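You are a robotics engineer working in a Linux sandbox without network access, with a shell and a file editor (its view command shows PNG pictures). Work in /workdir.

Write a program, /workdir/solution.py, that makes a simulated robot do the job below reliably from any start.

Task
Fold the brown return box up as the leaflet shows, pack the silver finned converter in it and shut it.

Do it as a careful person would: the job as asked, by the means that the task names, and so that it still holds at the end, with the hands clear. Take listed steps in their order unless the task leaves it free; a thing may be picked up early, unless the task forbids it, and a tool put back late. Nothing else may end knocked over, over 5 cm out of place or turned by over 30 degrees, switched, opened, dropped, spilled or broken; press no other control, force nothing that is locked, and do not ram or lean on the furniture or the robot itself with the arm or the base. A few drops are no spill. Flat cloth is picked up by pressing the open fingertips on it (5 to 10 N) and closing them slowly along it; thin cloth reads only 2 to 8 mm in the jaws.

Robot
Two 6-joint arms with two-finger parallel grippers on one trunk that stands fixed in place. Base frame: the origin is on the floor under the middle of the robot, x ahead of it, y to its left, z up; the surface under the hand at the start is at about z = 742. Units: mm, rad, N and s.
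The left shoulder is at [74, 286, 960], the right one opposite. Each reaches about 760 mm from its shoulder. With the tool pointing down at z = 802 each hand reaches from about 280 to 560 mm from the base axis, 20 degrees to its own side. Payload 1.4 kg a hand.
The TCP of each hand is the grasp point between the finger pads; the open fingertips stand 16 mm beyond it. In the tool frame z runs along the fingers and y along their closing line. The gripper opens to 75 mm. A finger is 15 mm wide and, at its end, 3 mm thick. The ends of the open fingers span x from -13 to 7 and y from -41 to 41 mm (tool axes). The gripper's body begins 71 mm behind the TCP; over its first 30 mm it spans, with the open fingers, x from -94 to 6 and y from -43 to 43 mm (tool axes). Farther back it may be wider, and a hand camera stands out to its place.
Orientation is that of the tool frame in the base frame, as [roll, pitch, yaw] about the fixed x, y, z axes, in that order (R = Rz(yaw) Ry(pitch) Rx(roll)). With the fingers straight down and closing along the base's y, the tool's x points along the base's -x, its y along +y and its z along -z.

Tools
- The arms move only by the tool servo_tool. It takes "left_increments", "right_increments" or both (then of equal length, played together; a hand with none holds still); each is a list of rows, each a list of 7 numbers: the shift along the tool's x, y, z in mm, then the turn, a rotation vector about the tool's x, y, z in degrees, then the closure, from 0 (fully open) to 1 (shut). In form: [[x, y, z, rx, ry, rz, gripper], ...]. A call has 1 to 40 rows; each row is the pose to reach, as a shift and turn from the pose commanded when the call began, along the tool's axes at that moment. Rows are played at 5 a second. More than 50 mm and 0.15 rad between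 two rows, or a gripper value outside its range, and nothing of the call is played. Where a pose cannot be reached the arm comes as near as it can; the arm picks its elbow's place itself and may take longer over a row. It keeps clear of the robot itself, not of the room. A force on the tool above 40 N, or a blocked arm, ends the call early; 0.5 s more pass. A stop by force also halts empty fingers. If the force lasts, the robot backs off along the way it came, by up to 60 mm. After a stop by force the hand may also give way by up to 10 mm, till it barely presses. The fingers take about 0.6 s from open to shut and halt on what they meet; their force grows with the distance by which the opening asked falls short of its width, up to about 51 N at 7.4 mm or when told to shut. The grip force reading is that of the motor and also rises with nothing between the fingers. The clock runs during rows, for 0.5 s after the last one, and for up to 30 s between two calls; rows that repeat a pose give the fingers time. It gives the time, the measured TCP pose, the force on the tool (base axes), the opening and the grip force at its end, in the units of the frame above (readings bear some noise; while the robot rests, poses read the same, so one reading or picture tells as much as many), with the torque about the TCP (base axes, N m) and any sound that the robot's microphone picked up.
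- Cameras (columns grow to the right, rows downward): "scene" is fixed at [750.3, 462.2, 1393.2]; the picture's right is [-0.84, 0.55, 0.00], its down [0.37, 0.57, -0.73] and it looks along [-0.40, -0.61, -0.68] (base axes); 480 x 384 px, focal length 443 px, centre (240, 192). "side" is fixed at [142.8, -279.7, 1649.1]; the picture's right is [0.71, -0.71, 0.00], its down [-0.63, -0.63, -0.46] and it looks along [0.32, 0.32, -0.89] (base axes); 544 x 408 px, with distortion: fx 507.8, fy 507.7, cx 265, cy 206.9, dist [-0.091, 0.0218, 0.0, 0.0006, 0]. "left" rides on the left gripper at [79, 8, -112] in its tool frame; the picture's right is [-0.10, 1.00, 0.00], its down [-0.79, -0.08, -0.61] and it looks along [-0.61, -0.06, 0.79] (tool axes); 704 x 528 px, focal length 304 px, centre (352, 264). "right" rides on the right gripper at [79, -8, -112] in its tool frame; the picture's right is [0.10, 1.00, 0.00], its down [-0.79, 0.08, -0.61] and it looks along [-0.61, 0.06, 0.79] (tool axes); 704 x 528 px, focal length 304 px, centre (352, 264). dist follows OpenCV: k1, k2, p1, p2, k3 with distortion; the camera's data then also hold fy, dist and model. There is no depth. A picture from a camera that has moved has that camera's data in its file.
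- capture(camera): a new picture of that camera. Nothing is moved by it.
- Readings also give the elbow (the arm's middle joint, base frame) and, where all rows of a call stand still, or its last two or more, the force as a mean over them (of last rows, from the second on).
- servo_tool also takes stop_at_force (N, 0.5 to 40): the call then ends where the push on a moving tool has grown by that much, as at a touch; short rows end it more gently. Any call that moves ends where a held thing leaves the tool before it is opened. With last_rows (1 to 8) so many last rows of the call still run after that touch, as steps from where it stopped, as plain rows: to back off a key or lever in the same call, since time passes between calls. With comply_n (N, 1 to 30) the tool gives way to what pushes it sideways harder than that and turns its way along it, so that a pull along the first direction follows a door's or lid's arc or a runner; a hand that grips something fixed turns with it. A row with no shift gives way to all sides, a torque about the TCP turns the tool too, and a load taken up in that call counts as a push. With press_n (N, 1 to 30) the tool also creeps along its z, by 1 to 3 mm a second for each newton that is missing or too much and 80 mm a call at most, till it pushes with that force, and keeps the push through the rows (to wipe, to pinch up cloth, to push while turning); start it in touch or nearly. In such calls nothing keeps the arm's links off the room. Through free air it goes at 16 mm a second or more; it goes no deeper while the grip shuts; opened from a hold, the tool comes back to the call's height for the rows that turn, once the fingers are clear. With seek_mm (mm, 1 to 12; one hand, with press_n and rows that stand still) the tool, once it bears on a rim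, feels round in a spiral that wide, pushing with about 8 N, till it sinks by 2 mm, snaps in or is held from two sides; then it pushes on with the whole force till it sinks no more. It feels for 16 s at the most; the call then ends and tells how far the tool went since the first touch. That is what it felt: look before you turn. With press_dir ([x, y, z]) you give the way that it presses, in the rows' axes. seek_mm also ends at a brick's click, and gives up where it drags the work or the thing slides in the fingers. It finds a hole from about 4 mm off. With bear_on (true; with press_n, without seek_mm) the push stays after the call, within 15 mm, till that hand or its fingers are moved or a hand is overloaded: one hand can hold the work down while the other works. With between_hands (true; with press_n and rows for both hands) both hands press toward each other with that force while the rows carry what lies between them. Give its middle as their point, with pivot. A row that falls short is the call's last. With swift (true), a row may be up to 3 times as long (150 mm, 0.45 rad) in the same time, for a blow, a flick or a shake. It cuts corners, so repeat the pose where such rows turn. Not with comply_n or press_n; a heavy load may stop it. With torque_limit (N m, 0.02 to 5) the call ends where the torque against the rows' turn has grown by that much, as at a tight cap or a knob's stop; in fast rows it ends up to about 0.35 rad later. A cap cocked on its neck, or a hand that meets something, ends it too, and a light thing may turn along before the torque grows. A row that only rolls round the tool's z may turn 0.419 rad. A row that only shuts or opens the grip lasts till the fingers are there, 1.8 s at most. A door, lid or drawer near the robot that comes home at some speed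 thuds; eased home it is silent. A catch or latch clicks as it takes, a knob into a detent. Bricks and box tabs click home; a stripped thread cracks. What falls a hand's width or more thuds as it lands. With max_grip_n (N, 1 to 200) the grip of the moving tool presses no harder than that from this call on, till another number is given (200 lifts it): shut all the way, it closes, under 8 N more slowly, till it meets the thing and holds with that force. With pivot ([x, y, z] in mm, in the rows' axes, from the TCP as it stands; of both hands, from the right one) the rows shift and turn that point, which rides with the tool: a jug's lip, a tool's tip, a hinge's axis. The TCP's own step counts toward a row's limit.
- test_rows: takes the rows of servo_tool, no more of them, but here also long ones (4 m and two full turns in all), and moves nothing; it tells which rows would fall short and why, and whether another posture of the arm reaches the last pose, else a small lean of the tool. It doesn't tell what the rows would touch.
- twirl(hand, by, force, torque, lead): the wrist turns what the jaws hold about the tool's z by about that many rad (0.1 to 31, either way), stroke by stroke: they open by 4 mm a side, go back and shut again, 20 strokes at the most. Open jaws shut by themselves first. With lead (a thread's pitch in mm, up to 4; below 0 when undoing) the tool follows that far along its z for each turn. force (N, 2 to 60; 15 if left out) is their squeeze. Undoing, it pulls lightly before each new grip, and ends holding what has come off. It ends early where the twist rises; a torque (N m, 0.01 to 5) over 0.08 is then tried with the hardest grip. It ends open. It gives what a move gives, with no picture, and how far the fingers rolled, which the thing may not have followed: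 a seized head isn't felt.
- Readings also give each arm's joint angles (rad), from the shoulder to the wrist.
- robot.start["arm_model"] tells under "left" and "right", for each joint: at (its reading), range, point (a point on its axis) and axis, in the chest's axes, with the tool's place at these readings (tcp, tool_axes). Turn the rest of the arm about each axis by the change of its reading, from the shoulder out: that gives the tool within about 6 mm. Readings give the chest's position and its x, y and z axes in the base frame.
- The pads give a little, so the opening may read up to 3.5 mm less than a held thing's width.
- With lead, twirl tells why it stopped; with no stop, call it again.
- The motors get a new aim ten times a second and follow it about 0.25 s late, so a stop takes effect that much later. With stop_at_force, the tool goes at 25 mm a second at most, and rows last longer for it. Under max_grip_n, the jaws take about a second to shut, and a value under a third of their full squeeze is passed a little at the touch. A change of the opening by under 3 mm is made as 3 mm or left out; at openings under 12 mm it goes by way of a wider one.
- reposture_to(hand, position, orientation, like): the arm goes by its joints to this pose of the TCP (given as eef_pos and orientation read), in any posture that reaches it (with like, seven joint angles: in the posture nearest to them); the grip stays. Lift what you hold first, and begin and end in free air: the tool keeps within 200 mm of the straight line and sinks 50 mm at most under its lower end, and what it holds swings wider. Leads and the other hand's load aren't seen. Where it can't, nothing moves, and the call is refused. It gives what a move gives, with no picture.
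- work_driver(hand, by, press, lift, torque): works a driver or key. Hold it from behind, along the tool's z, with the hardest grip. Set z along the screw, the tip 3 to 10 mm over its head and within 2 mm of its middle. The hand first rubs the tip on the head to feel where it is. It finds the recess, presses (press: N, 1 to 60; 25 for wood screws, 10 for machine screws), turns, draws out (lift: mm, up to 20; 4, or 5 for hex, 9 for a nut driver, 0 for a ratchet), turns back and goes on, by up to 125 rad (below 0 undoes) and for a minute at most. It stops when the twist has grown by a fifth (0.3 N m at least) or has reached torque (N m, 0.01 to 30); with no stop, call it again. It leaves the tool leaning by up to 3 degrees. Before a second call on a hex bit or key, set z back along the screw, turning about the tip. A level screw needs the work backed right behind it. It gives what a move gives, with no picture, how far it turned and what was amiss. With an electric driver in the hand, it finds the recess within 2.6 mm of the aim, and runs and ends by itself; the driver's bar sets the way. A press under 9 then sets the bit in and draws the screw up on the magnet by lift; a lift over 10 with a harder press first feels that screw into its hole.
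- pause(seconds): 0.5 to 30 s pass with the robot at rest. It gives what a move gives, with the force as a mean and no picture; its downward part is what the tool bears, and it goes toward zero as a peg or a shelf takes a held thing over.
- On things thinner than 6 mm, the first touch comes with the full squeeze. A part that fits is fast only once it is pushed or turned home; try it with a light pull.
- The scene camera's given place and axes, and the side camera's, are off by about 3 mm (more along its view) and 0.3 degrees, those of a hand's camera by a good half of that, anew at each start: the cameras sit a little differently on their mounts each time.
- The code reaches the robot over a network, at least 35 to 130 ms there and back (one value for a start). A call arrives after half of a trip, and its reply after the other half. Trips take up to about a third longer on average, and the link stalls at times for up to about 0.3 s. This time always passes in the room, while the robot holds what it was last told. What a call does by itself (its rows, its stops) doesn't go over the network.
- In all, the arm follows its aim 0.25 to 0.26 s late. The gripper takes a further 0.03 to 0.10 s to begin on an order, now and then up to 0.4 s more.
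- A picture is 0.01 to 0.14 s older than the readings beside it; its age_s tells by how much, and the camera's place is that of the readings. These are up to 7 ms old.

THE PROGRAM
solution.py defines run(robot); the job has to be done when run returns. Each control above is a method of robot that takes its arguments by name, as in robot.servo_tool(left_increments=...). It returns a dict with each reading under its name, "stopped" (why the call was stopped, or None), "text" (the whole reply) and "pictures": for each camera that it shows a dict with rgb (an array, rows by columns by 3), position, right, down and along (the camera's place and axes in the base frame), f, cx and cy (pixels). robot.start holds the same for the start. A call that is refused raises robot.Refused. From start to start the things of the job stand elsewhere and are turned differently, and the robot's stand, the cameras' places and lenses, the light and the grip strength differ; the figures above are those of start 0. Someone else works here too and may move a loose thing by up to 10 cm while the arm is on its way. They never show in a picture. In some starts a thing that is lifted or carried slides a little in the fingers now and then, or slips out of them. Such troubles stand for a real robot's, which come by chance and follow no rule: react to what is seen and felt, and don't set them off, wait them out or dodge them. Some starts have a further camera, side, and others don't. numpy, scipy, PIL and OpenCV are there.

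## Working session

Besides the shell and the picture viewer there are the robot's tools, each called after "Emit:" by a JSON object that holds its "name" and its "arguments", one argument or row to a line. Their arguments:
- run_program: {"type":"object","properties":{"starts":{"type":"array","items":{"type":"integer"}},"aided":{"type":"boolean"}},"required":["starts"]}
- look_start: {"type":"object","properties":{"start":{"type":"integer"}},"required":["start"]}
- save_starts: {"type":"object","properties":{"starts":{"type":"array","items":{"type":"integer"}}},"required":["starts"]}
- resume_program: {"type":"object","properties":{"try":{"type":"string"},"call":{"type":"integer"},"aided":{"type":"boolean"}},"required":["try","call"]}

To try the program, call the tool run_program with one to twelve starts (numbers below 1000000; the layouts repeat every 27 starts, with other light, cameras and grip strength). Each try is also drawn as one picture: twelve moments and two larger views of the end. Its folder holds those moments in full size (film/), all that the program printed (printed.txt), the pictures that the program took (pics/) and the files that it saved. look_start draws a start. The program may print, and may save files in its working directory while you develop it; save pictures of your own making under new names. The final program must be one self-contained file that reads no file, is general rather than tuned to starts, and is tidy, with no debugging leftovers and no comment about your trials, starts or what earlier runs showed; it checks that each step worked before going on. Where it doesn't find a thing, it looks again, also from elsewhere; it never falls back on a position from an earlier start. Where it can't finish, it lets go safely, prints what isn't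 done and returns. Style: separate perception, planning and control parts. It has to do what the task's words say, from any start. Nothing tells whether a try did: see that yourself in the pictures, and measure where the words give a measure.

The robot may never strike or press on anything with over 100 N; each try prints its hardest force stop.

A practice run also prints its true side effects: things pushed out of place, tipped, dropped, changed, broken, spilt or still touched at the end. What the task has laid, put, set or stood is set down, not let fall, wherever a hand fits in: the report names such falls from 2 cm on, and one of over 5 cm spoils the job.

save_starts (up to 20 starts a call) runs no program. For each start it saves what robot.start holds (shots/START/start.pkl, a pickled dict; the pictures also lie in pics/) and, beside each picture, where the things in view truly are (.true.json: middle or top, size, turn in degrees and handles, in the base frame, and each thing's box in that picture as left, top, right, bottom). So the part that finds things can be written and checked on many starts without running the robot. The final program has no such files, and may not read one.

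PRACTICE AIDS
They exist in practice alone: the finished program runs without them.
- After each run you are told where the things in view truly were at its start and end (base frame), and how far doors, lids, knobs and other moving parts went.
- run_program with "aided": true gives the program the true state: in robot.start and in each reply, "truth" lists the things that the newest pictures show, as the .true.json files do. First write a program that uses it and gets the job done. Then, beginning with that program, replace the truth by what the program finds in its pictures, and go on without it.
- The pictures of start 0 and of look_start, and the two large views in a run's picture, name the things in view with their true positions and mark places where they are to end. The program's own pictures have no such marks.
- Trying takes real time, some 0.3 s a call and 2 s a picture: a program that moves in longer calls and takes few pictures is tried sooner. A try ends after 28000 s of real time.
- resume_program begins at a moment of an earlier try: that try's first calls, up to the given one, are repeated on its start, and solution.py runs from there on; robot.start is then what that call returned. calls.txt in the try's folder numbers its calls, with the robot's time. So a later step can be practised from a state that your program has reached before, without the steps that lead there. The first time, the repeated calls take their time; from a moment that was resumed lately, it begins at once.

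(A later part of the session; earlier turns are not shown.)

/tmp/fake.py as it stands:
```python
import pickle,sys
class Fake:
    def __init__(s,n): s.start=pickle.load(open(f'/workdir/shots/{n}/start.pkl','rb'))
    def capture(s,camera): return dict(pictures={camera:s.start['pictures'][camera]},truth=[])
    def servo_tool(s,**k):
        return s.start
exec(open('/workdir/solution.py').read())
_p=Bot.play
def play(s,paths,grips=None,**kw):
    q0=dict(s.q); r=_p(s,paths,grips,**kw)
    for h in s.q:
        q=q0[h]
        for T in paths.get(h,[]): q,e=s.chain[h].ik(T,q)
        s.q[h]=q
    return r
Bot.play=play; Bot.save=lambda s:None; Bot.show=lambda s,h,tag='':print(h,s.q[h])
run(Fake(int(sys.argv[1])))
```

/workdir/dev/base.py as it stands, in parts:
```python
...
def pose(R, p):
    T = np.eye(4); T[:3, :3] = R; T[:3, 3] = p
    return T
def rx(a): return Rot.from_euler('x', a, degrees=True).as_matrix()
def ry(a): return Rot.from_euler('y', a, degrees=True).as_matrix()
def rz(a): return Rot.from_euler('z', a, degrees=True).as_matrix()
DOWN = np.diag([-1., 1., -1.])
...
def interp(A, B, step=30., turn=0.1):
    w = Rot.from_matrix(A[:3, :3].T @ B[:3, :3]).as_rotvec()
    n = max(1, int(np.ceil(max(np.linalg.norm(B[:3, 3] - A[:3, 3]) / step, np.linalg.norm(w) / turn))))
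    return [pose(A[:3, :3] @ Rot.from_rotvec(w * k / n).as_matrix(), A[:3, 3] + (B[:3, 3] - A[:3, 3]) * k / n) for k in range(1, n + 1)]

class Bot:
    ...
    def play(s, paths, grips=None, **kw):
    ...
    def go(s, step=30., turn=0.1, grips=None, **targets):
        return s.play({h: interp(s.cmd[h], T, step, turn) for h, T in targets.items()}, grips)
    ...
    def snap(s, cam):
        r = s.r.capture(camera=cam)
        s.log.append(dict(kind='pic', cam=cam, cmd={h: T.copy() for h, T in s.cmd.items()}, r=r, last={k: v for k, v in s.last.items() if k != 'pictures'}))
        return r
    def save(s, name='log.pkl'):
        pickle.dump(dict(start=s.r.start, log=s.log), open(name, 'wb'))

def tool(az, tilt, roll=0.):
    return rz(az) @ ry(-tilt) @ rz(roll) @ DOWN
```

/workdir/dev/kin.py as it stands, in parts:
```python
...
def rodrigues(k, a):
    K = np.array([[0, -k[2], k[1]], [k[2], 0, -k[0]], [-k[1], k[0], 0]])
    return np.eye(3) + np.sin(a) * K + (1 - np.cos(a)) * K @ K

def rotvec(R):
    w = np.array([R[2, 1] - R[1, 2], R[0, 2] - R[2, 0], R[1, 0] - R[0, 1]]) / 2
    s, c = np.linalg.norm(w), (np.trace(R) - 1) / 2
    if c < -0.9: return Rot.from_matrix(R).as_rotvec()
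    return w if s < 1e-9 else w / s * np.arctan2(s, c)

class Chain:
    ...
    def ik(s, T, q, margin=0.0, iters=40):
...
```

View /workdir/v/a.png

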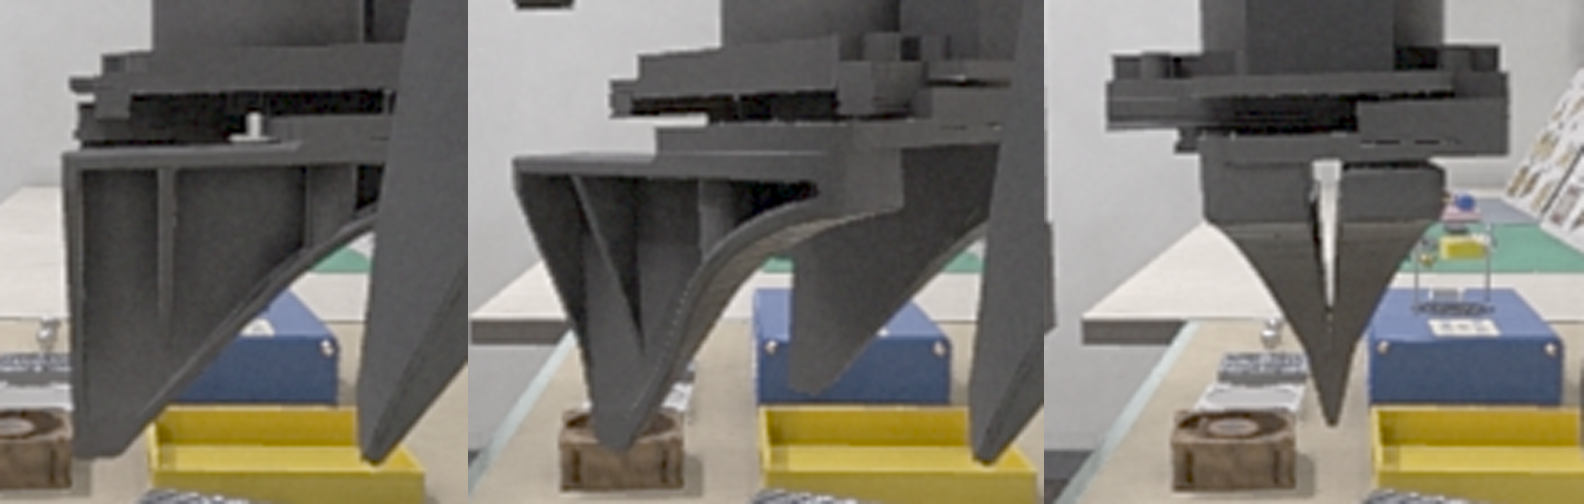

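View /workdir/v/b.png

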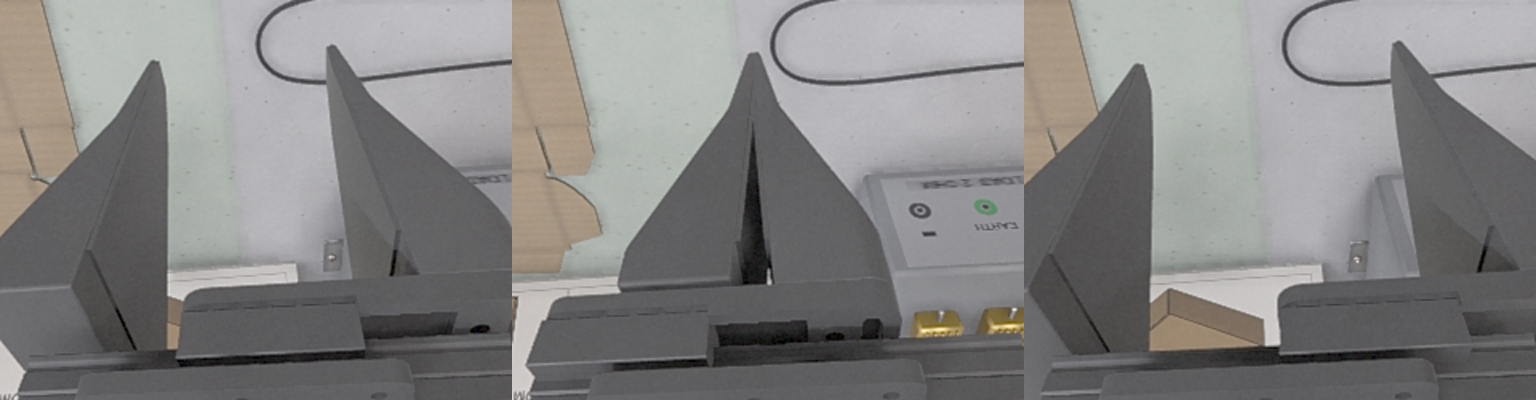

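```bash
cd /workdir; cat > /tmp/t.py <<'EOF'
import sys; sys.path.insert(0,'dev')
from kin import *; from base import *
def camT(p):
    R=np.array([p['right'],p['down'],p['along']]).T; U,_,V=np.linalg.svd(R); return pose(U@V,p['position'])
def rect(p,Tb,ur,vr,k=3,z=3):
    us=np.arange(ur[0],ur[1],1/k); vs=np.arange(vr[0],vr[1],1/k)
    U,V=np.meshgrid(us,vs); P=np.stack([U,-V,np.full_like(U,z),np.ones_like(U)],-1)@(np.linalg.inv(camT(p))@Tb).T
    x=p['f']*P[...,0]/P[...,2]+p['cx']-.5; y=p['f']*P[...,1]/P[...,2]+p['cy']-.5
    return cv2.remap(p['rgb'][...,::-1],x.astype('f4'),y.astype('f4'),cv2.INTER_CUBIC)
Tb=pose(rz(-3.13),[394.07,-33.42,740])
D=pickle.load(open('runs/004_start0/log.pkl','rb'))
ps=[e['r']['pictures']['left'] for e in D['log'] if e['kind']=='pic']
o=[]
for i in (7,8,2,1):
    im=rect(ps[i],Tb,(-150,220),(-130,130),2)
    for u in (-94,-87,-49,49,87,175): cv2.line(im,((u+150)*2,0),((u+150)*2,520),(255,0,0),1)
    for v in (-81.5,81.5): cv2.line(im,(0,int((v+130)*2)),(740,int((v+130)*2)),(255,0,0),1)
    o.append(im)
cv2.imwrite('v/a.png',np.vstack([np.hstack(o[:2]),np.hstack(o[2:])]))
EOF
python3 /tmp/t.py
```

```text
(no output)
```

View /workdir/v/a.png

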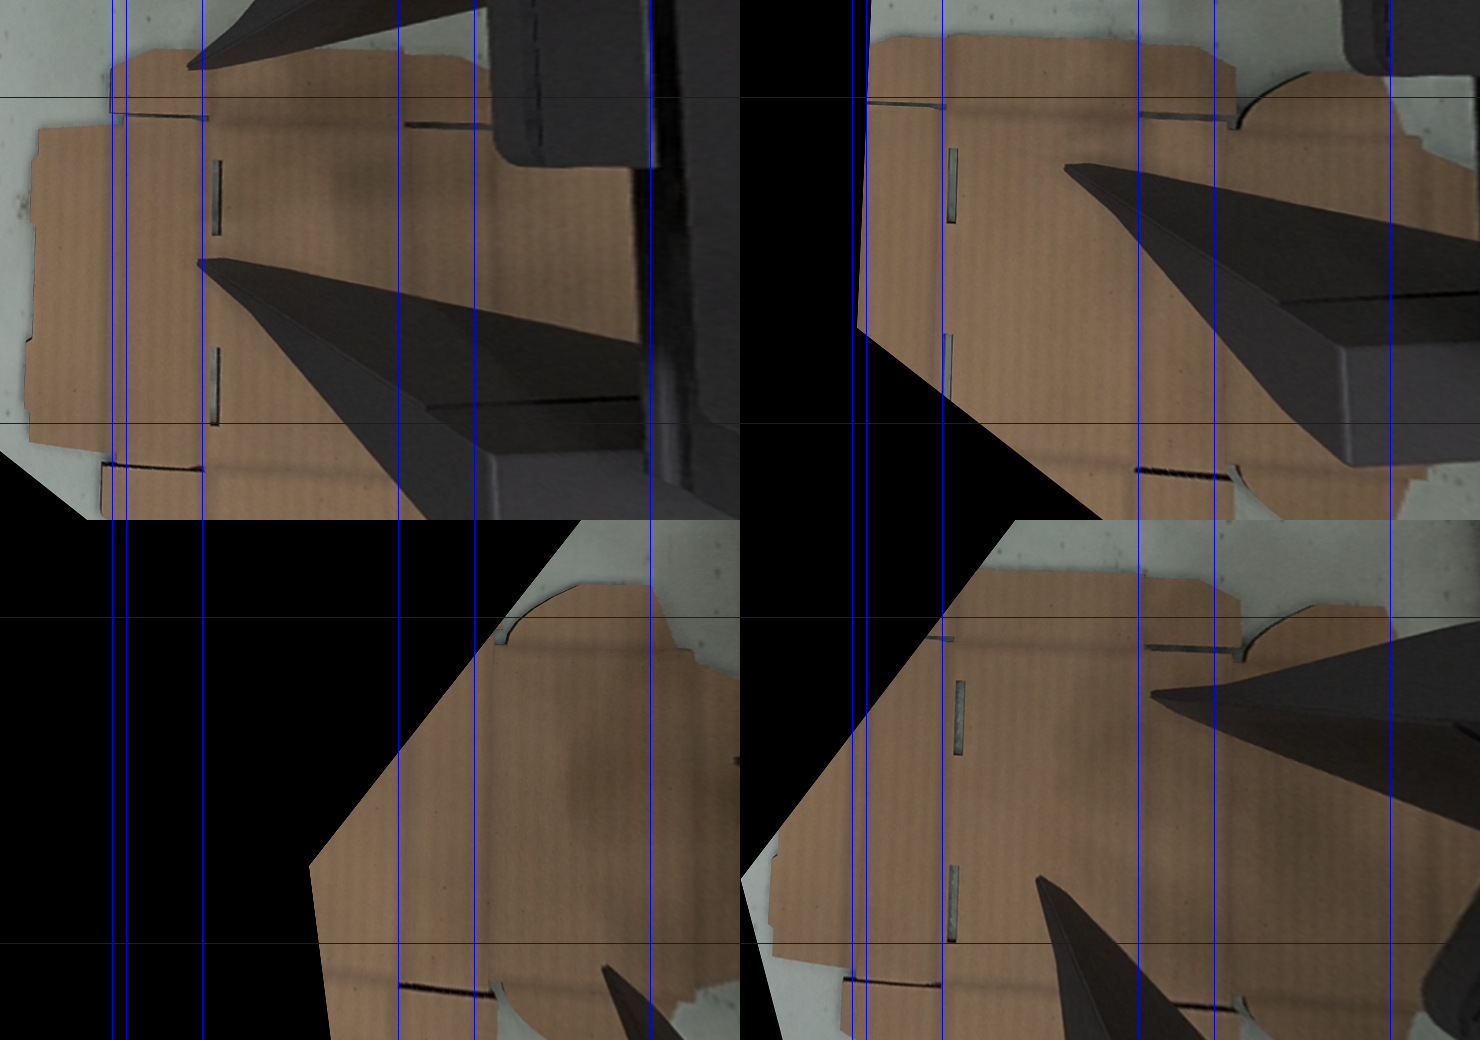

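```bash
cd /workdir; cat > dev/model.py <<'EOF'
# Box frame: origin under the middle of the base panel, u (x) from the front wall to the back wall, v (y) to the left.
THICK = 3.0
def mirrored(half):
    return half + [(u, -v) for u, v in half[::-1]]
def flipped(outline):
    return [(u, -v) for u, v in outline[::-1]]
SIDE = [(45.7, 81.5), (45.7, 119.7), (-45.7, 119.7), (-45.7, 81.5)]
FRONT_EAR = [(-45.7, 83.0), (-45.7, 118.0), (-72.0, 118.0), (-93.0, 106.5), (-93.0, 83.0)]
BACK_EAR = [(89.2, 83.0), (89.2, 106.0), (70.0, 117.5), (45.7, 117.5), (45.7, 83.0)]
WING = [(174.0, 77.0), (162.0, 103.3), (128.0, 103.3), (112.0, 98.0), (100.0, 89.5), (94.0, 82.5), (92.5, 77.0)]
# name: parent, point on the crease, direction of the crease (folding up is positive), outline
PANELS = {
    'base': (None, (0, 0), (1, 0), mirrored([(49, 81.5), (-49, 81.5)])),
    'left side': ('base', (0, 81.5), (1, 0), SIDE),
    'right side': ('base', (0, -81.5), (-1, 0), flipped(SIDE)),
    'left front ear': ('left side', (-45.7, 0), (0, 1), FRONT_EAR),
    'right front ear': ('right side', (-45.7, 0), (0, 1), flipped(FRONT_EAR)),
    'left back ear': ('left side', (45.7, 0), (0, -1), BACK_EAR),
    'right back ear': ('right side', (45.7, 0), (0, -1), flipped(BACK_EAR)),
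    'front wall': ('base', (-49, 0), (0, 1), mirrored([(-49, 81.5), (-87, 81.5)])),
    'wall top': ('front wall', (-87, 0), (0, 1), mirrored([(-87, 77.5), (-94, 77.5)])),
    'inner wall': ('wall top', (-94, 0), (0, 1), mirrored([(-94, 77.5), (-128.7, 74), (-128.7, 62), (-131.5, 60), (-131.5, 29), (-128.7, 27)])),
    'back wall': ('base', (49, 0), (0, -1), mirrored([(87, 81.5), (49, 81.5)])),
    'lid': ('back wall', (87, 0), (0, -1), mirrored([(175, 77), (87, 77)])),
    'left lid wing': ('lid', (0, 77), (1, 0), WING),
    'right lid wing': ('lid', (0, -77), (-1, 0), flipped(WING)),
    'lid flap': ('lid', (175, 0), (0, -1), mirrored([(205, 63), (175, 73)])),
}
SLOT = [(-40.5, 26.5), (-45, 26.5), (-45, 62.5), (-40.5, 62.5)]
SLOTS = [SLOT, flipped(SLOT)]
NAMES = list(PANELS)

def panel_frames(angles):
    out = {}
    for name, (parent, at, axis, _) in PANELS.items():
        T = np.eye(4)
        if parent:
            R = rodrigues((*axis, 0), np.radians(angles.get(name, 0.0)))
            p = np.array([*at, THICK / 2])
            T[:3, :3], T[:3, 3] = R, p - R @ p
            T = out[parent] @ T
        out[name] = T
    return out

def apply(T, P):
    return np.asarray(P, float) @ T[:3, :3].T + T[:3, 3]

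def outline_samples(step=3.0):
    """Points along every cut edge of the card, on both faces: panel index, point, outward normal, edge id."""
    rows = []; eid = 0
    for i, name in enumerate(NAMES):
        for poly in [PANELS[name][3]] + (SLOTS if name == 'base' else []):
            poly = np.array(poly, float)
            for a, b in zip(poly, np.roll(poly, -1, 0)):
                L = np.linalg.norm(b - a); t = (b - a) / L; eid += 1
                n = max(1, int((L - 2) / step))
                if L < 2.5: continue
                for s in (np.arange(n) + 0.5) / n * (L - 2) + 1:
                    for z in (0, THICK):
                        rows.append([i, *(a + t * s), z, t[1], -t[0], 0, t[0], t[1], 0, eid])
    return np.array(rows)
EOF
cat > /tmp/t.py <<'EOF'
exec(open('dev/kin.py').read()); exec(open('dev/base.py').read()); exec(open('dev/model.py').read())
for n,p in PANELS.items(): 
    P=np.array(p[3],'f4'); print(n, cv2.contourArea(P,True))
print(cv2.contourArea(np.array(SLOT,'f4'),True))
for s in (0,5,7,12,17,22):
    st=pickle.load(open(f'shots/{s}/start.pkl','rb'))
    import json
    x,y,a=json.load(open('dev/trueposes.json'))[s]; Tb=pose(rz(np.degrees(a)),[x,y,740])
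    for cam in ('left','right'):
        p=st['pictures'][cam]; R=np.array([p['right'],p['down'],p['along']]).T
        out=[]
        for P in ([-10,0,3],[-100,0,3],[-10,165,0]):
            c=(apply(Tb,P)-p['position'])@R; u,v=p['f']*c[:2]/c[2]+[p['cx'],p['cy']]
            if 5<u<700 and 5<v<520: out.append(p['rgb'][int(v)-3:int(v)+4,int(u)-3:int(u)+4].reshape(-1,3).mean(0).round())
        print(s,cam,out)
EOF
python3 /tmp/t.py
```

```text
base 15974.0
left side 3491.4797793579055
right side 3491.4797793579055
left front ear 1534.7499732971191
right front ear 1534.7499732971191
left back ear 1390.3498859405518
right back ear 1390.3498859405518
front wall 6194.0
wall top 1085.0
inner wall 5441.849739074707
back wall 6194.0
lid 13552.0
left lid wing 1689.525146484375
right lid wing 1689.525146484375
lid flap 4080.0
-162.0
0 left [array([129., 105.,  82.]), array([136., 110.,  85.]), array([46., 45., 46.])]
0 right [array([110.,  91.,  69.]), array([101.,  85.,  66.]), array([116., 126., 117.])]
5 left [array([169., 143., 108.]), array([166., 141., 107.]), array([202., 219., 205.])]
5 right []
7 left [array([120.,  99.,  71.]), array([101.,  84.,  62.]), array([138., 147., 131.])]
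7 right [array([124., 100.,  72.]), array([102.,  84.,  61.]), array([140., 147., 128.])]
12 left [array([117.,  95.,  69.]), array([57., 45., 30.]), array([106., 114., 102.])]
12 right [array([133., 105.,  75.]), array([114.,  92.,  68.]), array([157., 161., 143.])]
17 left [array([121.,  98.,  72.]), array([112.,  92.,  69.]), array([152., 161., 147.])]
17 right [array([149., 121.,  88.]), array([166., 133.,  97.]), array([176., 184., 165.])]
22 left [array([112.,  93.,  71.]), array([83., 69., 55.]), array([129., 129., 134.])]
22 right []
```

```bash
cd /workdir; cat > dev/track.py <<'EOF'
from scipy.ndimage import map_coordinates
def cam_pose(p):
    U, _, V = np.linalg.svd(np.array([p['right'], p['down'], p['along']]).T)
    return pose(U @ V, p['position'])
def twist(x):
    return pose(Rot.from_rotvec(x[3:]).as_matrix(), x[:3])
def project(p, C):
    xy = C[..., :2] / np.maximum(C[..., 2:], 1.0)
    if p.get('dist') is not None:
        k1, k2, p1, p2, k3 = p['dist']; x, y = xy[..., 0], xy[..., 1]; r2 = np.minimum(x * x + y * y, 1.5)
        g = 1 + r2 * (k1 + r2 * (k2 + r2 * k3))
        xy = np.stack([x * g + 2 * p1 * x * y + p2 * (r2 + 2 * x * x), y * g + p1 * (r2 + 2 * y * y) + 2 * p2 * x * y], -1)
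    return xy * [p['f'], p.get('fy', p['f'])] + [p['cx'] - 0.5, p['cy'] - 0.5]
SAMPLES = outline_samples()

def sample_points(angles, S=SAMPLES):
    F = np.array(list(panel_frames(angles).values()))[S[:, 0].astype(int)]
    P = np.einsum('nij,nj->ni', F[:, :3, :3], S[:, 1:4]) + F[:, :3, 3]
    return P, np.einsum('nij,nj->ni', F[:, :3, :3], S[:, 7:10])

def render(p, T, angles, k=3):
    """mask of the box in the picture; T: box to camera"""
    h, w = p['rgb'].shape[:2]; mask = np.zeros((h * k, w * k), np.uint8)
    def pix(P):
        C = apply(T, P)
        if C[:, 2].min() < 15:
            out = []
            for a, b in zip(C, np.roll(C, -1, 0)):
                if a[2] >= 15: out.append(a)
                if (a[2] >= 15) != (b[2] >= 15): out.append(a + (b - a) * (15 - a[2]) / (b[2] - a[2]))
            if len(out) < 3: return None
            C = np.array(out)
        return np.round(((project(p, C) + 0.5) * k - 0.5) * 8).astype(np.int32)
    for name, F in panel_frames(angles).items():
        poly = np.array(PANELS[name][3], float)
        lo, hi = (apply(F, np.c_[poly, np.full(len(poly), z)]) for z in (0, THICK))
        faces = [lo, hi] + [np.array([lo[i - 1], lo[i], hi[i], hi[i - 1]]) for i in range(len(poly))]
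        for f in faces:
            q = pix(f)
            if q is not None: cv2.fillPoly(mask, [q], 1, shift=3)
        if name == 'base':
            for slot in SLOTS:
                q = [pix(np.c_[slot, np.full(4, z)]) for z in (0, THICK)]
                if q[0] is None or q[1] is None: continue
                area, inter = cv2.intersectConvexConvex(q[0].astype('f4'), q[1].astype('f4'))
                if area > 0: cv2.fillPoly(mask, [inter.reshape(-1, 2).round().astype(np.int32)], 0, shift=3)
    return mask

def lookup(img, xy, order=1):
    return map_coordinates(img, [xy[..., 1], xy[..., 0]], order=order, mode='nearest')

class View:
    def __init__(s, p):
        s.p = p; rgb = cv2.GaussianBlur(p['rgb'].astype('f4'), (0, 0), 0.7) + 2
        sm = cv2.GaussianBlur(rgb, (0, 0), 1.0)
        gr, br = sm[..., 1] / sm[..., 0], sm[..., 2] / sm[..., 0]
        card = (gr > 0.72) & (gr < 0.88) & (br > 0.48) & (br < 0.72) & (sm[..., 0] > 50)
        s.kg, s.kb = (np.median(gr[card]), np.median(br[card])) if card.sum() > 200 else (0.82, 0.62)
        s.d = (rgb[..., 1] - s.kg * rgb[..., 0]) + (rgb[..., 2] - s.kb * rgb[..., 0])
        s.card = (np.abs(gr - s.kg) < 0.07) & (np.abs(br - s.kb) < 0.12)
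        s.mat = (gr > s.kg * 1.19) & (sm[..., 1] > sm[..., 2] * 1.02) & (sm[..., 1] > 55)
        s.lum = rgb.mean(-1)
    def edges(s, T, angles, reach):
        p = s.p; h, w = s.d.shape; k = 3
        mask = render(p, T, angles, k)
        P, tang = sample_points(angles); C = apply(T, P)
        xy = project(p, C); t = project(p, apply(T, P + tang)) - xy
        t /= np.linalg.norm(t, axis=1)[:, None] + 1e-9
        n = np.c_[t[:, 1], -t[:, 0]]
        inside = lambda q: lookup(mask, (q + 0.5) * k - 0.5, 0) > 0
        n[inside(xy + 0.8 * n)] *= -1
        ok = (C[:, 2] > 20) & (xy > 6).all(1) & (xy < [w - 7, h - 7]).all(1)
        for a in (0.8, 2, 4): ok &= ~inside(xy + a * n)
        for a in (0.8, 2.5): ok &= inside(xy - a * n)
        idx = np.flatnonzero(ok); xy, n, t = xy[idx], n[idx], t[idx]
        st = np.arange(-reach - 8, reach + 8.1, 0.5)
        line = xy[:, None] + st[None, :, None] * n[:, None]
        D = sum(lookup(s.d, line + a * t[:, None]) for a in (-1.2, 0, 1.2)) / 3
        card, mat = lookup(s.card.astype('f4'), line), lookup(s.mat.astype('f4'), line)
        m = len(st); c = np.arange(16, m - 16)
        grad = D[:, c + 3] - D[:, c - 3]
        good = (np.maximum(card[:, c - 7], card[:, c - 15]) > 0.5) & (np.maximum(mat[:, c + 5], mat[:, c + 8]) > 0.5)
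        score = grad * good * np.exp(-0.5 * (st[c] / (reach + 1e-3)) ** 2)
        j = score.argmax(1); r = np.arange(len(idx)); keep = score[r, j] > 8
        j = c[j]
        near = j[:, None] + np.arange(-4, 5); g = np.maximum(D[r[:, None], near + 1] - D[r[:, None], near - 1], 0) ** 2 + 1e-6
        off = (g * st[near]).sum(1) / g.sum(1)
        return idx[keep], (xy + off[:, None] * n)[keep], n[keep], len(idx)

def gauss_newton(fun, x, sigma, scale, x0=None, iters=4, eps=1e-3):
    x = np.array(x, float); x0 = np.zeros_like(x) if x0 is None else x0
    for _ in range(iters):
        r = fun(x); J = np.array([(fun(x + eps * sigma[i] * np.eye(len(x))[i]) - r) / eps for i in range(len(x))]).T
        w = 1 / (1 + (r / scale) ** 2) / scale ** 2
        H = J.T @ (J * w[:, None]) + np.eye(len(x))
        x = x - sigma * np.linalg.solve(H, J.T @ (w * r) + (x - x0) / sigma)
    return x, fun(x), H / np.outer(sigma, sigma)

def fit_view(v, T0, angles={}, reaches=(40, 25, 12, 6, 3, 3)):
    """T0: box to camera."""
    x = np.zeros(6); P, _ = sample_points(angles)
    for reach in reaches:
        idx, xy, n, total = v.edges(twist(x) @ T0, angles, reach)
        f = lambda x: ((project(v.p, apply(twist(x) @ T0, P[idx])) - xy) * n).sum(1)
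        x, r, H = gauss_newton(f, x, np.array([12, 12, 12, .06, .06, .06]), max(reach / 4, 0.7))
    return twist(x) @ T0, dict(idx=idx, xy=xy, n=n, r=r, total=total, H=H)

def overlay(v, T, angles={}, fit=None, k=2):
    im = cv2.resize(v.p['rgb'][..., ::-1], None, fx=k, fy=k, interpolation=cv2.INTER_CUBIC)
    for name, F in panel_frames(angles).items():
        for poly in [PANELS[name][3]] + (SLOTS if name == 'base' else []):
            C = apply(T @ F, np.c_[poly, np.full(len(poly), THICK)])
            if C[:, 2].min() > 10: cv2.polylines(im, [(((project(v.p, C) + .5) * k - .5) * 8).round().astype(np.int32)], True, (255, 80, 0), 1, cv2.LINE_AA, 3)
    if fit:
        for q in fit['xy']: cv2.circle(im, tuple(((q + .5) * k - .5).round().astype(int)), 1, (0, 0, 255), -1)
    return im
EOF
cat > dev/all.py <<'EOF'
for _f in ['kin','base','model','track']: exec(open(f'/workdir/dev/{_f}.py').read())
import json
def trueT(s):
    x,y,a=json.load(open('/workdir/dev/trueposes.json'))[s%27]; return pose(rz(np.degrees(a)),[x,y,740])
inv=np.linalg.inv
EOF
cat > /tmp/t.py <<'EOF'
exec(open('dev/all.py').read())
Tb=trueT(0)
D=pickle.load(open('runs/004_start0/log.pkl','rb'))
ps=[e['r']['pictures']['left'] for e in D['log'] if e['kind']=='pic']
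o=[]
for i in (0,1,2,6,7,8):
    t=time.time(); v=View(ps[i]); T0=inv(cam_pose(ps[i]))@Tb
    T,f=fit_view(v,T0); E=T0@inv(T)
    print(i,time.time()-t,len(f['r']),f['total'],np.median(abs(f['r'])),E[:3,3],np.degrees(rotvec(E[:3,:3])))
    o.append(overlay(v,T,{},f,1))
cv2.imwrite('v/a.png',np.vstack([np.hstack(o[:2]),np.hstack(o[2:4]),np.hstack(o[4:])]))
EOF
python3 /tmp/t.py
```

```text
0 0.15965509414672852 260 496 0.5579628815182904 [7.89 0.98 2.82] [ 2.48  1.44 -1.97]
1 0.11500716209411621 245 351 0.7613158178024373 [ 7.24 -5.12 -0.6 ] [ 2.09  1.87 -1.79]
2 0.09797430038452148 110 153 0.7874876090365177 [-6.57 -3.38 -1.22] [ 3.18  2.91 -0.4 ]
6 0.10318136215209961 280 304 0.3439169757674806 [ 5.32 -3.27  0.1 ] [ 2.89  1.1  -0.46]
7 0.10575985908508301 223 382 0.47509583410066447 [3.08 3.88 5.31] [ 1.41  2.97 -0.29]
8 0.09692502021789551 187 251 0.6073546014797229 [ 2.49 -3.38  6.21] [-0.02  2.29 -0.37]
```

View /workdir/v/a.png

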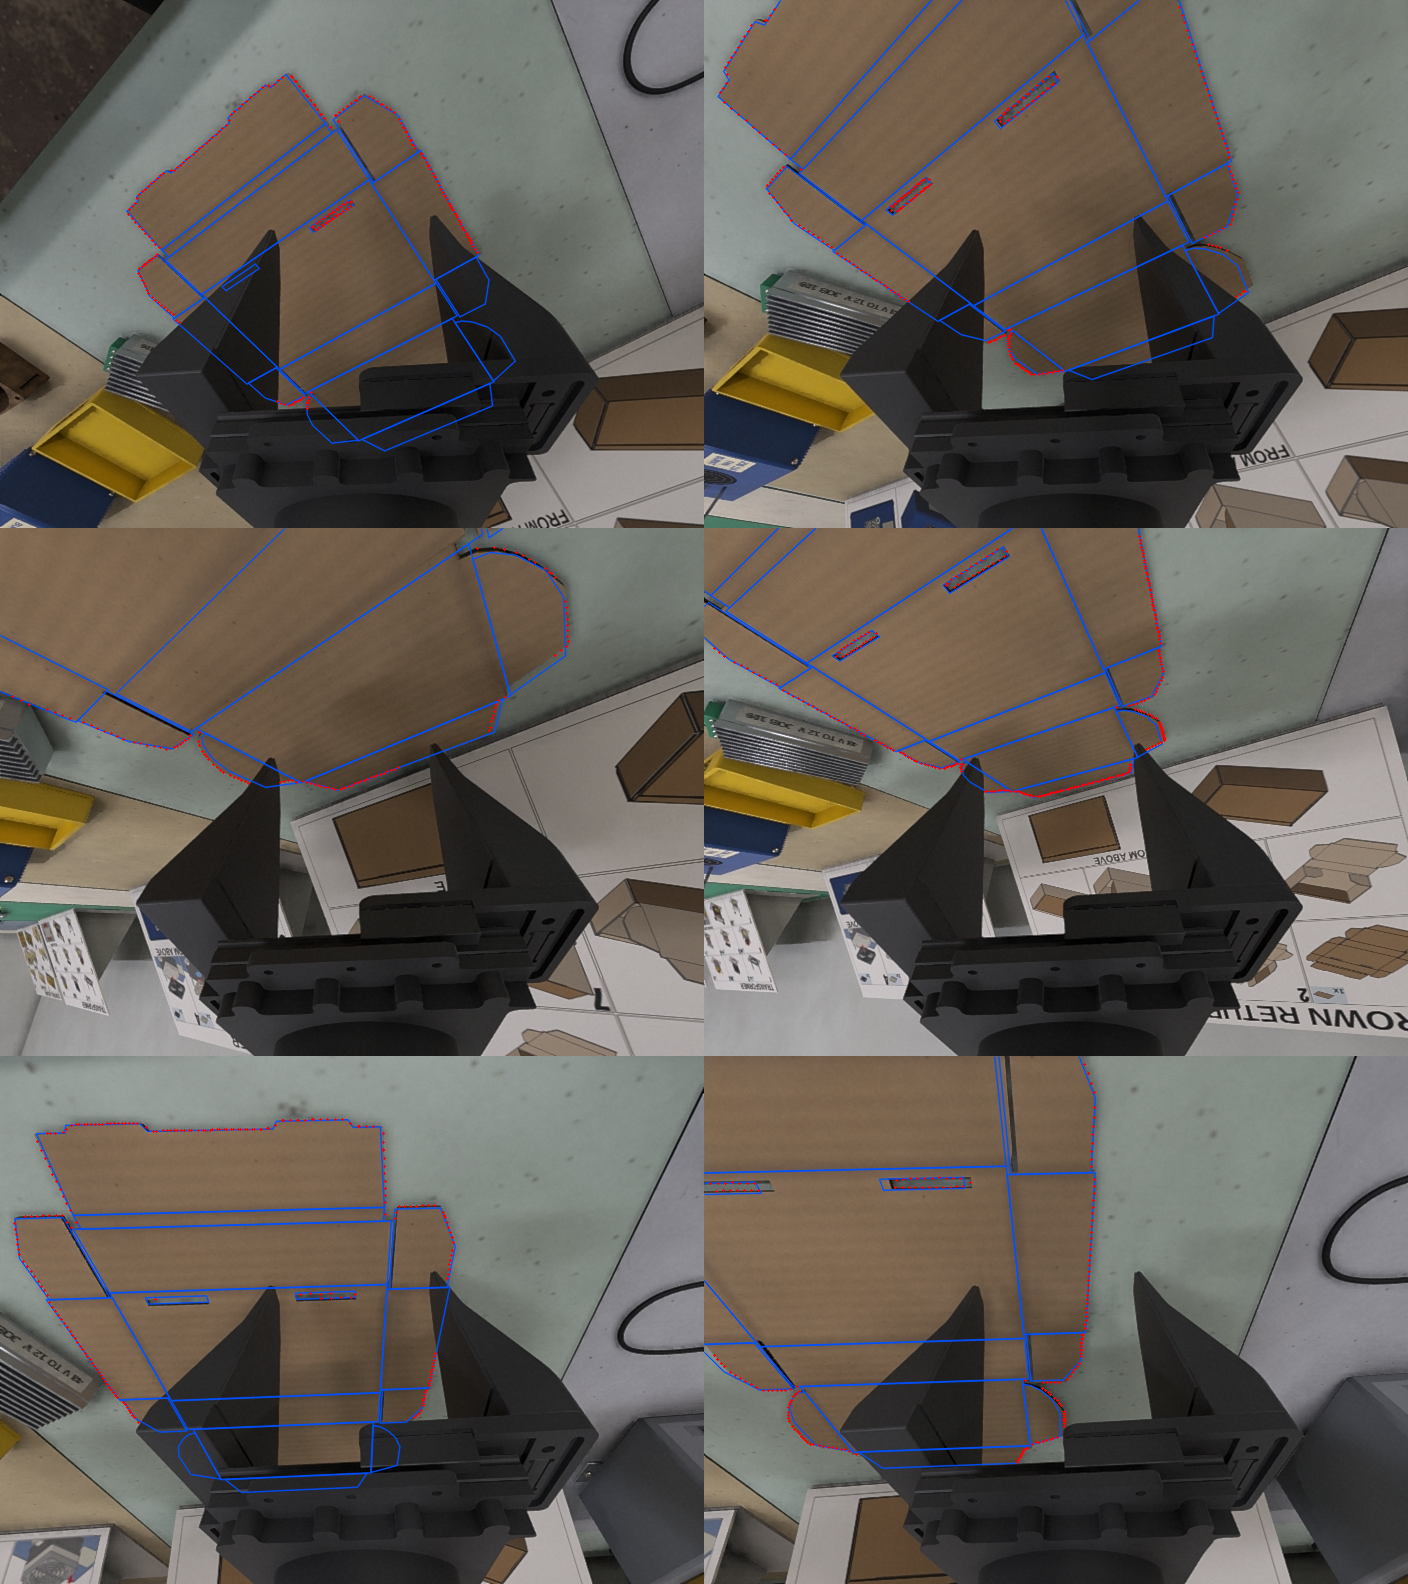

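```bash
cd /workdir; python3 - <<'EOF'
s=open('dev/base.py').read()
s+='''
def path_ok(b, h, path, margin=0.05, q=None):
    q = b.q[h] if q is None else q
    for T in path:
        q, e = b.chain[h].ik(T, q, margin)
        if e > 0.5: return False
    return True
def truth_of(r):
    return {t['name'].replace('brown return box', '').strip() or 'box': t for t in r['truth']}
'''
open('dev/base.py','w').write(s)
EOF
cat > dev/e2.py <<'EOF'
def run(robot):
    b = Bot(robot); rng = np.random.default_rng(1)
    t = truth_of(robot.start)['box']; c = np.array(t['centre'])
    park = {'left': pose(tool(0, 0), [300, 400, 960]), 'right': pose(tool(0, 0), [300, -400, 980])}
    b.go(**park); b.snap('scene'); b.snap('side')
    for h, sg in (('left', 1), ('right', -1)):
        n = 0
        while n < 26:
            p = c + [rng.uniform(-70, 70), rng.uniform(-110, 110), rng.uniform(55, 170)]
            az = np.degrees(np.arctan2(p[1] - sg * 300, p[0] - 60))
            R = rz(az) @ ry(-rng.uniform(-10, 45)) @ rx(rng.uniform(-25, 25)) @ rz(rng.uniform(-95, 95)) @ DOWN
            T = pose(R, p)
            cam = apply(T, [79, 8 * sg, -112]); al = R @ [-.61, -.06 * sg, .79]
            if al[2] > -0.5 or cam[0] < 200 or apply(T, [-94, 0, -71])[0] > c[0] + 130: continue
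            hit = cam + al * (741 - cam[2]) / al[2]
            if np.linalg.norm(hit - c - [30, 0, 0]) > 150: continue
            path = interp(b.cmd[h], T, 35, 0.13)
            if not path_ok(b, h, path): continue
            b.play({h: path + [T]}, {h: 1.0}); b.snap(h); n += 1
        b.go(**{h: pose(b.cmd[h][:3, :3], b.cmd[h][:3, 3] * [1, 1, 0] + [-20, sg * 60, 900])})
        b.go(**{h: park[h]})
    b.save()
EOF
cat > dev/mk.sh <<'EOF'
#!/bin/bash
cd /workdir; cat dev/kin.py dev/base.py dev/model.py dev/track.py $(for f in "$@"; do echo dev/$f.py; done) > solution.py
EOF
chmod +x dev/mk.sh; dev/mk.sh e2; sed -i "s#    def capture#        \n    def capture#; s#'rb'))#'rb')); s.start['truth']=sum([__import__('json').load(open(f'/workdir/shots/{n}/pics/000_{c}.true.json'))['things'] for c in ('scene','left','right','side')],[])#" /tmp/fake.py; for s in 0 1 15; do python3 /tmp/fake.py $s; done
```

```text
(no output)
```

Emit:
{"name": "run_program", "arguments": {
  "starts": [0,1,15],
  "aided": true
}}

```text
start 0: the program ran to its end; ended at 173 s after 111 calls; force stops 0; side effects: none; picture: runs/005_start0/film.png
truly, at the start (base frame, mm): brown return box middle [394.0, -33.0, 741.0], turned -93.0 degrees; silver finned converter middle [377.0, -201.0, 752.0], turned -158.0 degrees; brown return box inside top [396.0, -33.0, 743.0], turned -93.0 degrees; burnt fan middle [279.0, -330.0, 754.0], turned -96.0 degrees; brown return box left front ear middle [330.0, 71.0, 741.0], turned to -0.0 degrees (shut 90.0, open 0.0); tray middle [410.0, -310.0, 754.0], turned -90.0 degrees; brown return box inner wall middle [282.0, -27.0, 741.0], turned to 0.0 degrees (shut 90.0, open 0.0); brown return box wall top middle [303.0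, -28.0, 741.0], turned to -0.0 degrees (shut 90.0, open 0.0); brown return box front wall middle [326.0, -30.0, 741.0], turned to -0.0 degrees (shut 90.0, open 0.0); brown return box left side middle [400.0, 67.0, 741.0], turned to 0.0 degrees (shut 90.0, open 0.0); brown return box right front ear middle [319.0, -130.0, 741.0], turned to -0.0 degrees (shut 90.0, open 0.0); brown return box right side middle [388.0, -134.0, 741.0], turned to 0.0 degrees (shut 90.0, open 0.0); white dust filter middle [279.0, -435.0, 747.0], turned -87.0 degrees; brown return box right back ear middle [456.0, -137.0, 741.0], turned to 0.0 degrees (shut 90.0, open 0.0); blue charger middle [404.0, -485.0, 795.0], turned -90.0 degrees; brown return box left back ear middle [467.0, 63.0, 741.0], turned to 0.0 degrees (shut 90.0, open 0.0)
truly, at the end (base frame, mm): brown return box middle [394.0, -33.0, 741.0], turned -93.0 degrees; silver finned converter middle [377.0, -201.0, 752.0], turned -158.0 degrees; brown return box inside top [396.0, -33.0, 743.0], turned -93.0 degrees; red banana plug middle [307.0, 472.0, 748.0], turned -90.0 degrees; white dust filter middle [279.0, -435.0, 747.0], turned -87.0 degrees; black banana plug middle [371.0, 472.0, 748.0], turned -88.0 degrees; burnt fan middle [279.0, -330.0, 754.0], turned -96.0 degrees; blue charger middle [404.0, -485.0, 795.0], turned -90.0 degrees; black test lead middle [395.0, 323.0, 744.0]; black banana plug middle [418.0, 472.0, 748.0], turned -92.0 degrees; grey finger guard middle [279.0, -535.0, 746.0], turned -92.0 degrees; tray middle [410.0, -310.0, 754.0], turned -90.0 degrees; green banana plug middle [307.0, 578.0, 748.0], turned -90.0 degrees; yellow banana plug middle [417.0, 578.0, 748.0], turned -90.0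 degrees; new fan middle [395.0, -660.0, 754.0], turned -86.0 degrees; brown return box right front ear middle [319.0, -130.0, 741.0], turned to -0.0 degrees (shut 90.0, open 0.0)
truly, parts that move: brown return box left front ear turns from 90 (shut) to 0 (open) degrees: -0 at the start, -0 to -0 on the way, -0 at the end; brown return box inner wall turns from 90 (shut) to 0 (open) degrees: 0 at the start, 0 to 0 on the way, 0 at the end; brown return box wall top turns from 90 (shut) to 0 (open) degrees: -0 at the start, -0 to -0 on the way, -0 at the end; brown return box front wall turns from 90 (shut) to 0 (open) degrees: -0 at the start, -0 to -0 on the way, -0 at the end; brown return box left side turns from 90 (shut) to 0 (open) degrees: 0 at the start, 0 to 0 on the way, 0 at the end; brown return box right front ear turns from 90 (shut) to 0 (open) degrees: -0 at the start, -0 to -0 on the way, -0 at the end; brown return box right side turns from 90 (shut) to 0 (open) degrees: 0 at the start, 0 to 0 on the way, 0 at the end; brown return box right back ear turns from 90 (shut) to 0 (open) degrees: 0 at the start, 0 to 0 on the way, 0 at the end

start 1: the program ran to its end; ended at 168 s after 111 calls; force stops 0; side effects: none; picture: runs/005_start1/film.png
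truly, at the start (base frame, mm): brown return box middle [386.0, 92.0, 741.0], turned -77.0 degrees; silver finned converter middle [328.0, -132.0, 752.0], turned 17.0 degrees; brown return box inside top [387.0, 93.0, 743.0], turned -77.0 degrees; brown return box left side middle [364.0, 191.0, 741.0], turned to 0.0 degrees (shut 90.0, open 0.0); brown return box left front ear middle [296.0, 175.0, 741.0], turned to -0.0 degrees (shut 90.0, open 0.0); brown return box right front ear middle [340.0, -21.0, 741.0], turned to -0.0 degrees (shut 90.0, open 0.0); brown return box left back ear middle [430.0, 205.0, 741.0], turned to 0.0 degrees (shut 90.0, open 0.0); brown return box front wall middle [319.0, 77.0, 741.0], turned to -0.0 degrees (shut 90.0, open 0.0); brown return box wall top middle [297.0, 73.0, 741.0], turned to -0.0 degrees (shut 90.0, open 0.0); brown return box back wall middle [452.0, 107.0, 741.0], turned to 0.0 degrees (shut 90.0, open 0.0); brown return box inner wall middle [276.0, 68.0, 741.0], turned to 0.0 degrees (shut 90.0, open 0.0); brown return box right side middle [408.0, -6.0, 741.0], turned to 0.0 degrees (shut 90.0, open 0.0); brown return box left lid wing middle [497.0, 209.0, 741.0], turned to 0.0 degrees (shut 90.0, open 0.0); brown return box lid middle [514.0, 121.0, 741.0], turned to 0.0 degrees (shut 90.0, open 0.0); burnt fan middle [279.0, -280.0, 754.0], turned -96.0 degrees; tray middle [410.0, -260.0, 754.0], turned -90.0 degrees
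truly, at the end (base frame, mm): brown return box middle [386.0, 92.0, 741.0], turned -77.0 degrees; silver finned converter middle [328.0, -132.0, 752.0], turned 17.0 degrees; brown return box inside top [387.0, 93.0, 743.0], turned -77.0 degrees; white dust filter middle [279.0, -385.0, 747.0], turned -87.0 degrees; black test lead middle [395.0, 373.0, 744.0]; blue charger middle [404.0, -435.0, 795.0], turned -90.0 degrees; red banana plug middle [307.0, 522.0, 748.0], turned -90.0 degrees; black banana plug middle [371.0, 522.0, 748.0], turned -88.0 degrees; grey finger guard middle [279.0, -485.0, 746.0], turned -92.0 degrees; burnt fan middle [279.0, -280.0, 754.0], turned -96.0 degrees; black banana plug middle [418.0, 522.0, 748.0], turned -92.0 degrees; tray middle [410.0, -260.0, 754.0], turned -90.0 degrees; brown return box left side middle [364.0, 191.0, 741.0], turned to 0.0 degrees (shut 90.0, open 0.0); green banana plug middle [307.0, 628.0, 748.0], turned -90.0 degrees; brown return box left front ear middle [296.0, 175.0, 741.0], turned to -0.0 degrees (shut 90.0, open 0.0); yellow banana plug middle [371.0, 628.0, 748.0], turned -90.0 degrees
truly, parts that move: brown return box left side turns from 90 (shut) to 0 (open) degrees: 0 at the start, 0 to 0 on the way, 0 at the end; brown return box left front ear turns from 90 (shut) to 0 (open) degrees: -0 at the start, -0 to -0 on the way, -0 at the end; brown return box right front ear turns from 90 (shut) to 0 (open) degrees: -0 at the start, -0 to -0 on the way, -0 at the end; brown return box left back ear turns from 90 (shut) to 0 (open) degrees: 0 at the start, 0 to 0 on the way, 0 at the end; brown return box front wall turns from 90 (shut) to 0 (open) degrees: -0 at the start, -0 to -0 on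 the way, -0 at the end; brown return box wall top turns from 90 (shut) to 0 (open) degrees: -0 at the start, -0 to -0 on the way, -0 at the end; brown return box back wall turns from 90 (shut) to 0 (open) degrees: 0 at the start, 0 to 0 on the way, 0 at the end; brown return box inner wall turns from 90 (shut) to 0 (open) degrees: 0 at the start, 0 to 0 on the way, 0 at the end

start 15: the program ran to its end; ended at 167 s after 111 calls; force stops 0; side effects: none; picture: runs/005_start15/film.png
truly, at the start (base frame, mm): brown return box middle [405.0, 109.0, 741.0], turned -97.0 degrees; silver finned converter middle [401.0, -100.0, 752.0], turned 20.0 degrees; brown return box inside top [407.0, 108.0, 743.0], turned -97.0 degrees; brown return box left front ear middle [348.0, 217.0, 741.0], turned to -0.0 degrees (shut 90.0, open 0.0); burnt fan middle [329.0, -230.0, 754.0], turned -96.0 degrees; brown return box left side middle [417.0, 209.0, 741.0], turned to 0.0 degrees (shut 90.0, open 0.0); brown return box inner wall middle [293.0, 122.0, 741.0], turned to 0.0 degrees (shut 90.0, open 0.0); brown return box wall top middle [315.0, 119.0, 741.0], turned to -0.0 degrees (shut 90.0, open 0.0); brown return box front wall middle [337.0, 117.0, 741.0], turned to -0.0 degrees (shut 90.0, open 0.0); brown return box right front ear middle [324.0, 17.0, 741.0], turned to -0.0 degrees (shut 90.0, open 0.0); brown return box right side middle [393.0, 9.0, 741.0], turned to 0.0 degrees (shut 90.0, open 0.0); tray middle [460.0, -210.0, 754.0], turned -90.0 degrees; brown return box left back ear middle [484.0, 200.0, 741.0], turned to 0.0 degrees (shut 90.0, open 0.0); brown return box right back ear middle [460.0, 1.0, 741.0], turned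 to 0.0 degrees (shut 90.0, open 0.0); brown return box back wall middle [473.0, 100.0, 741.0], turned to 0.0 degrees (shut 90.0, open 0.0); white dust filter middle [329.0, -335.0, 747.0], turned -87.0 degrees
truly, at the end (base frame, mm): brown return box middle [405.0, 109.0, 741.0], turned -97.0 degrees; silver finned converter middle [401.0, -100.0, 752.0], turned 20.0 degrees; brown return box inside top [407.0, 108.0, 743.0], turned -97.0 degrees; grey finger guard middle [329.0, -435.0, 746.0], turned -92.0 degrees; white dust filter middle [329.0, -335.0, 747.0], turned -87.0 degrees; black test lead middle [445.0, 423.0, 744.0]; blue charger middle [454.0, -385.0, 795.0], turned -90.0 degrees; red banana plug middle [357.0, 572.0, 748.0], turned -90.0 degrees; brown return box left front ear middle [348.0, 217.0, 741.0], turned to -0.0 degrees (shut 90.0, open 0.0); burnt fan middle [329.0, -230.0, 754.0], turned -96.0 degrees; black banana plug middle [421.0, 572.0, 748.0], turned -88.0 degrees; brown return box left side middle [417.0, 209.0, 741.0], turned to 0.0 degrees (shut 90.0, open 0.0); new fan middle [445.0, -560.0, 754.0], turned -86.0 degrees; black banana plug middle [468.0, 572.0, 748.0], turned -92.0 degrees; tray middle [460.0, -210.0, 754.0], turned -90.0 degrees; brown return box left back ear middle [484.0, 200.0, 741.0], turned to 0.0 degrees (shut 90.0, open 0.0)
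truly, parts that move: brown return box left front ear turns from 90 (shut) to 0 (open) degrees: -0 at the start, -0 to -0 on the way, -0 at the end; brown return box left side turns from 90 (shut) to 0 (open) degrees: 0 at the start, 0 to 0 on the way, 0 at the end; brown return box inner wall turns from 90 (shut) to 0 (open) degrees: 0 at the start, 0 to 0 on the way, 0 at the end; brown return box wall top turns from 90 (shut) to 0 (open) degrees: -0 at the start, -0 to -0 on the way, -0 at the end; brown return box front wall turns from 90 (shut) to 0 (open) degrees: -0 at the start, -0 to -0 on the way, -0 at the end; brown return box right front ear turns from 90 (shut) to 0 (open) degrees: -0 at the start, -0 to -0 on the way, -0 at the end; brown return box right side turns from 90 (shut) to 0 (open) degrees: 0 at the start, 0 to 0 on the way, 0 at the end; brown return box left back ear turns from 90 (shut) to 0 (open) degrees: 0 at the start, 0 to 0 on the way, 0 at the end
```

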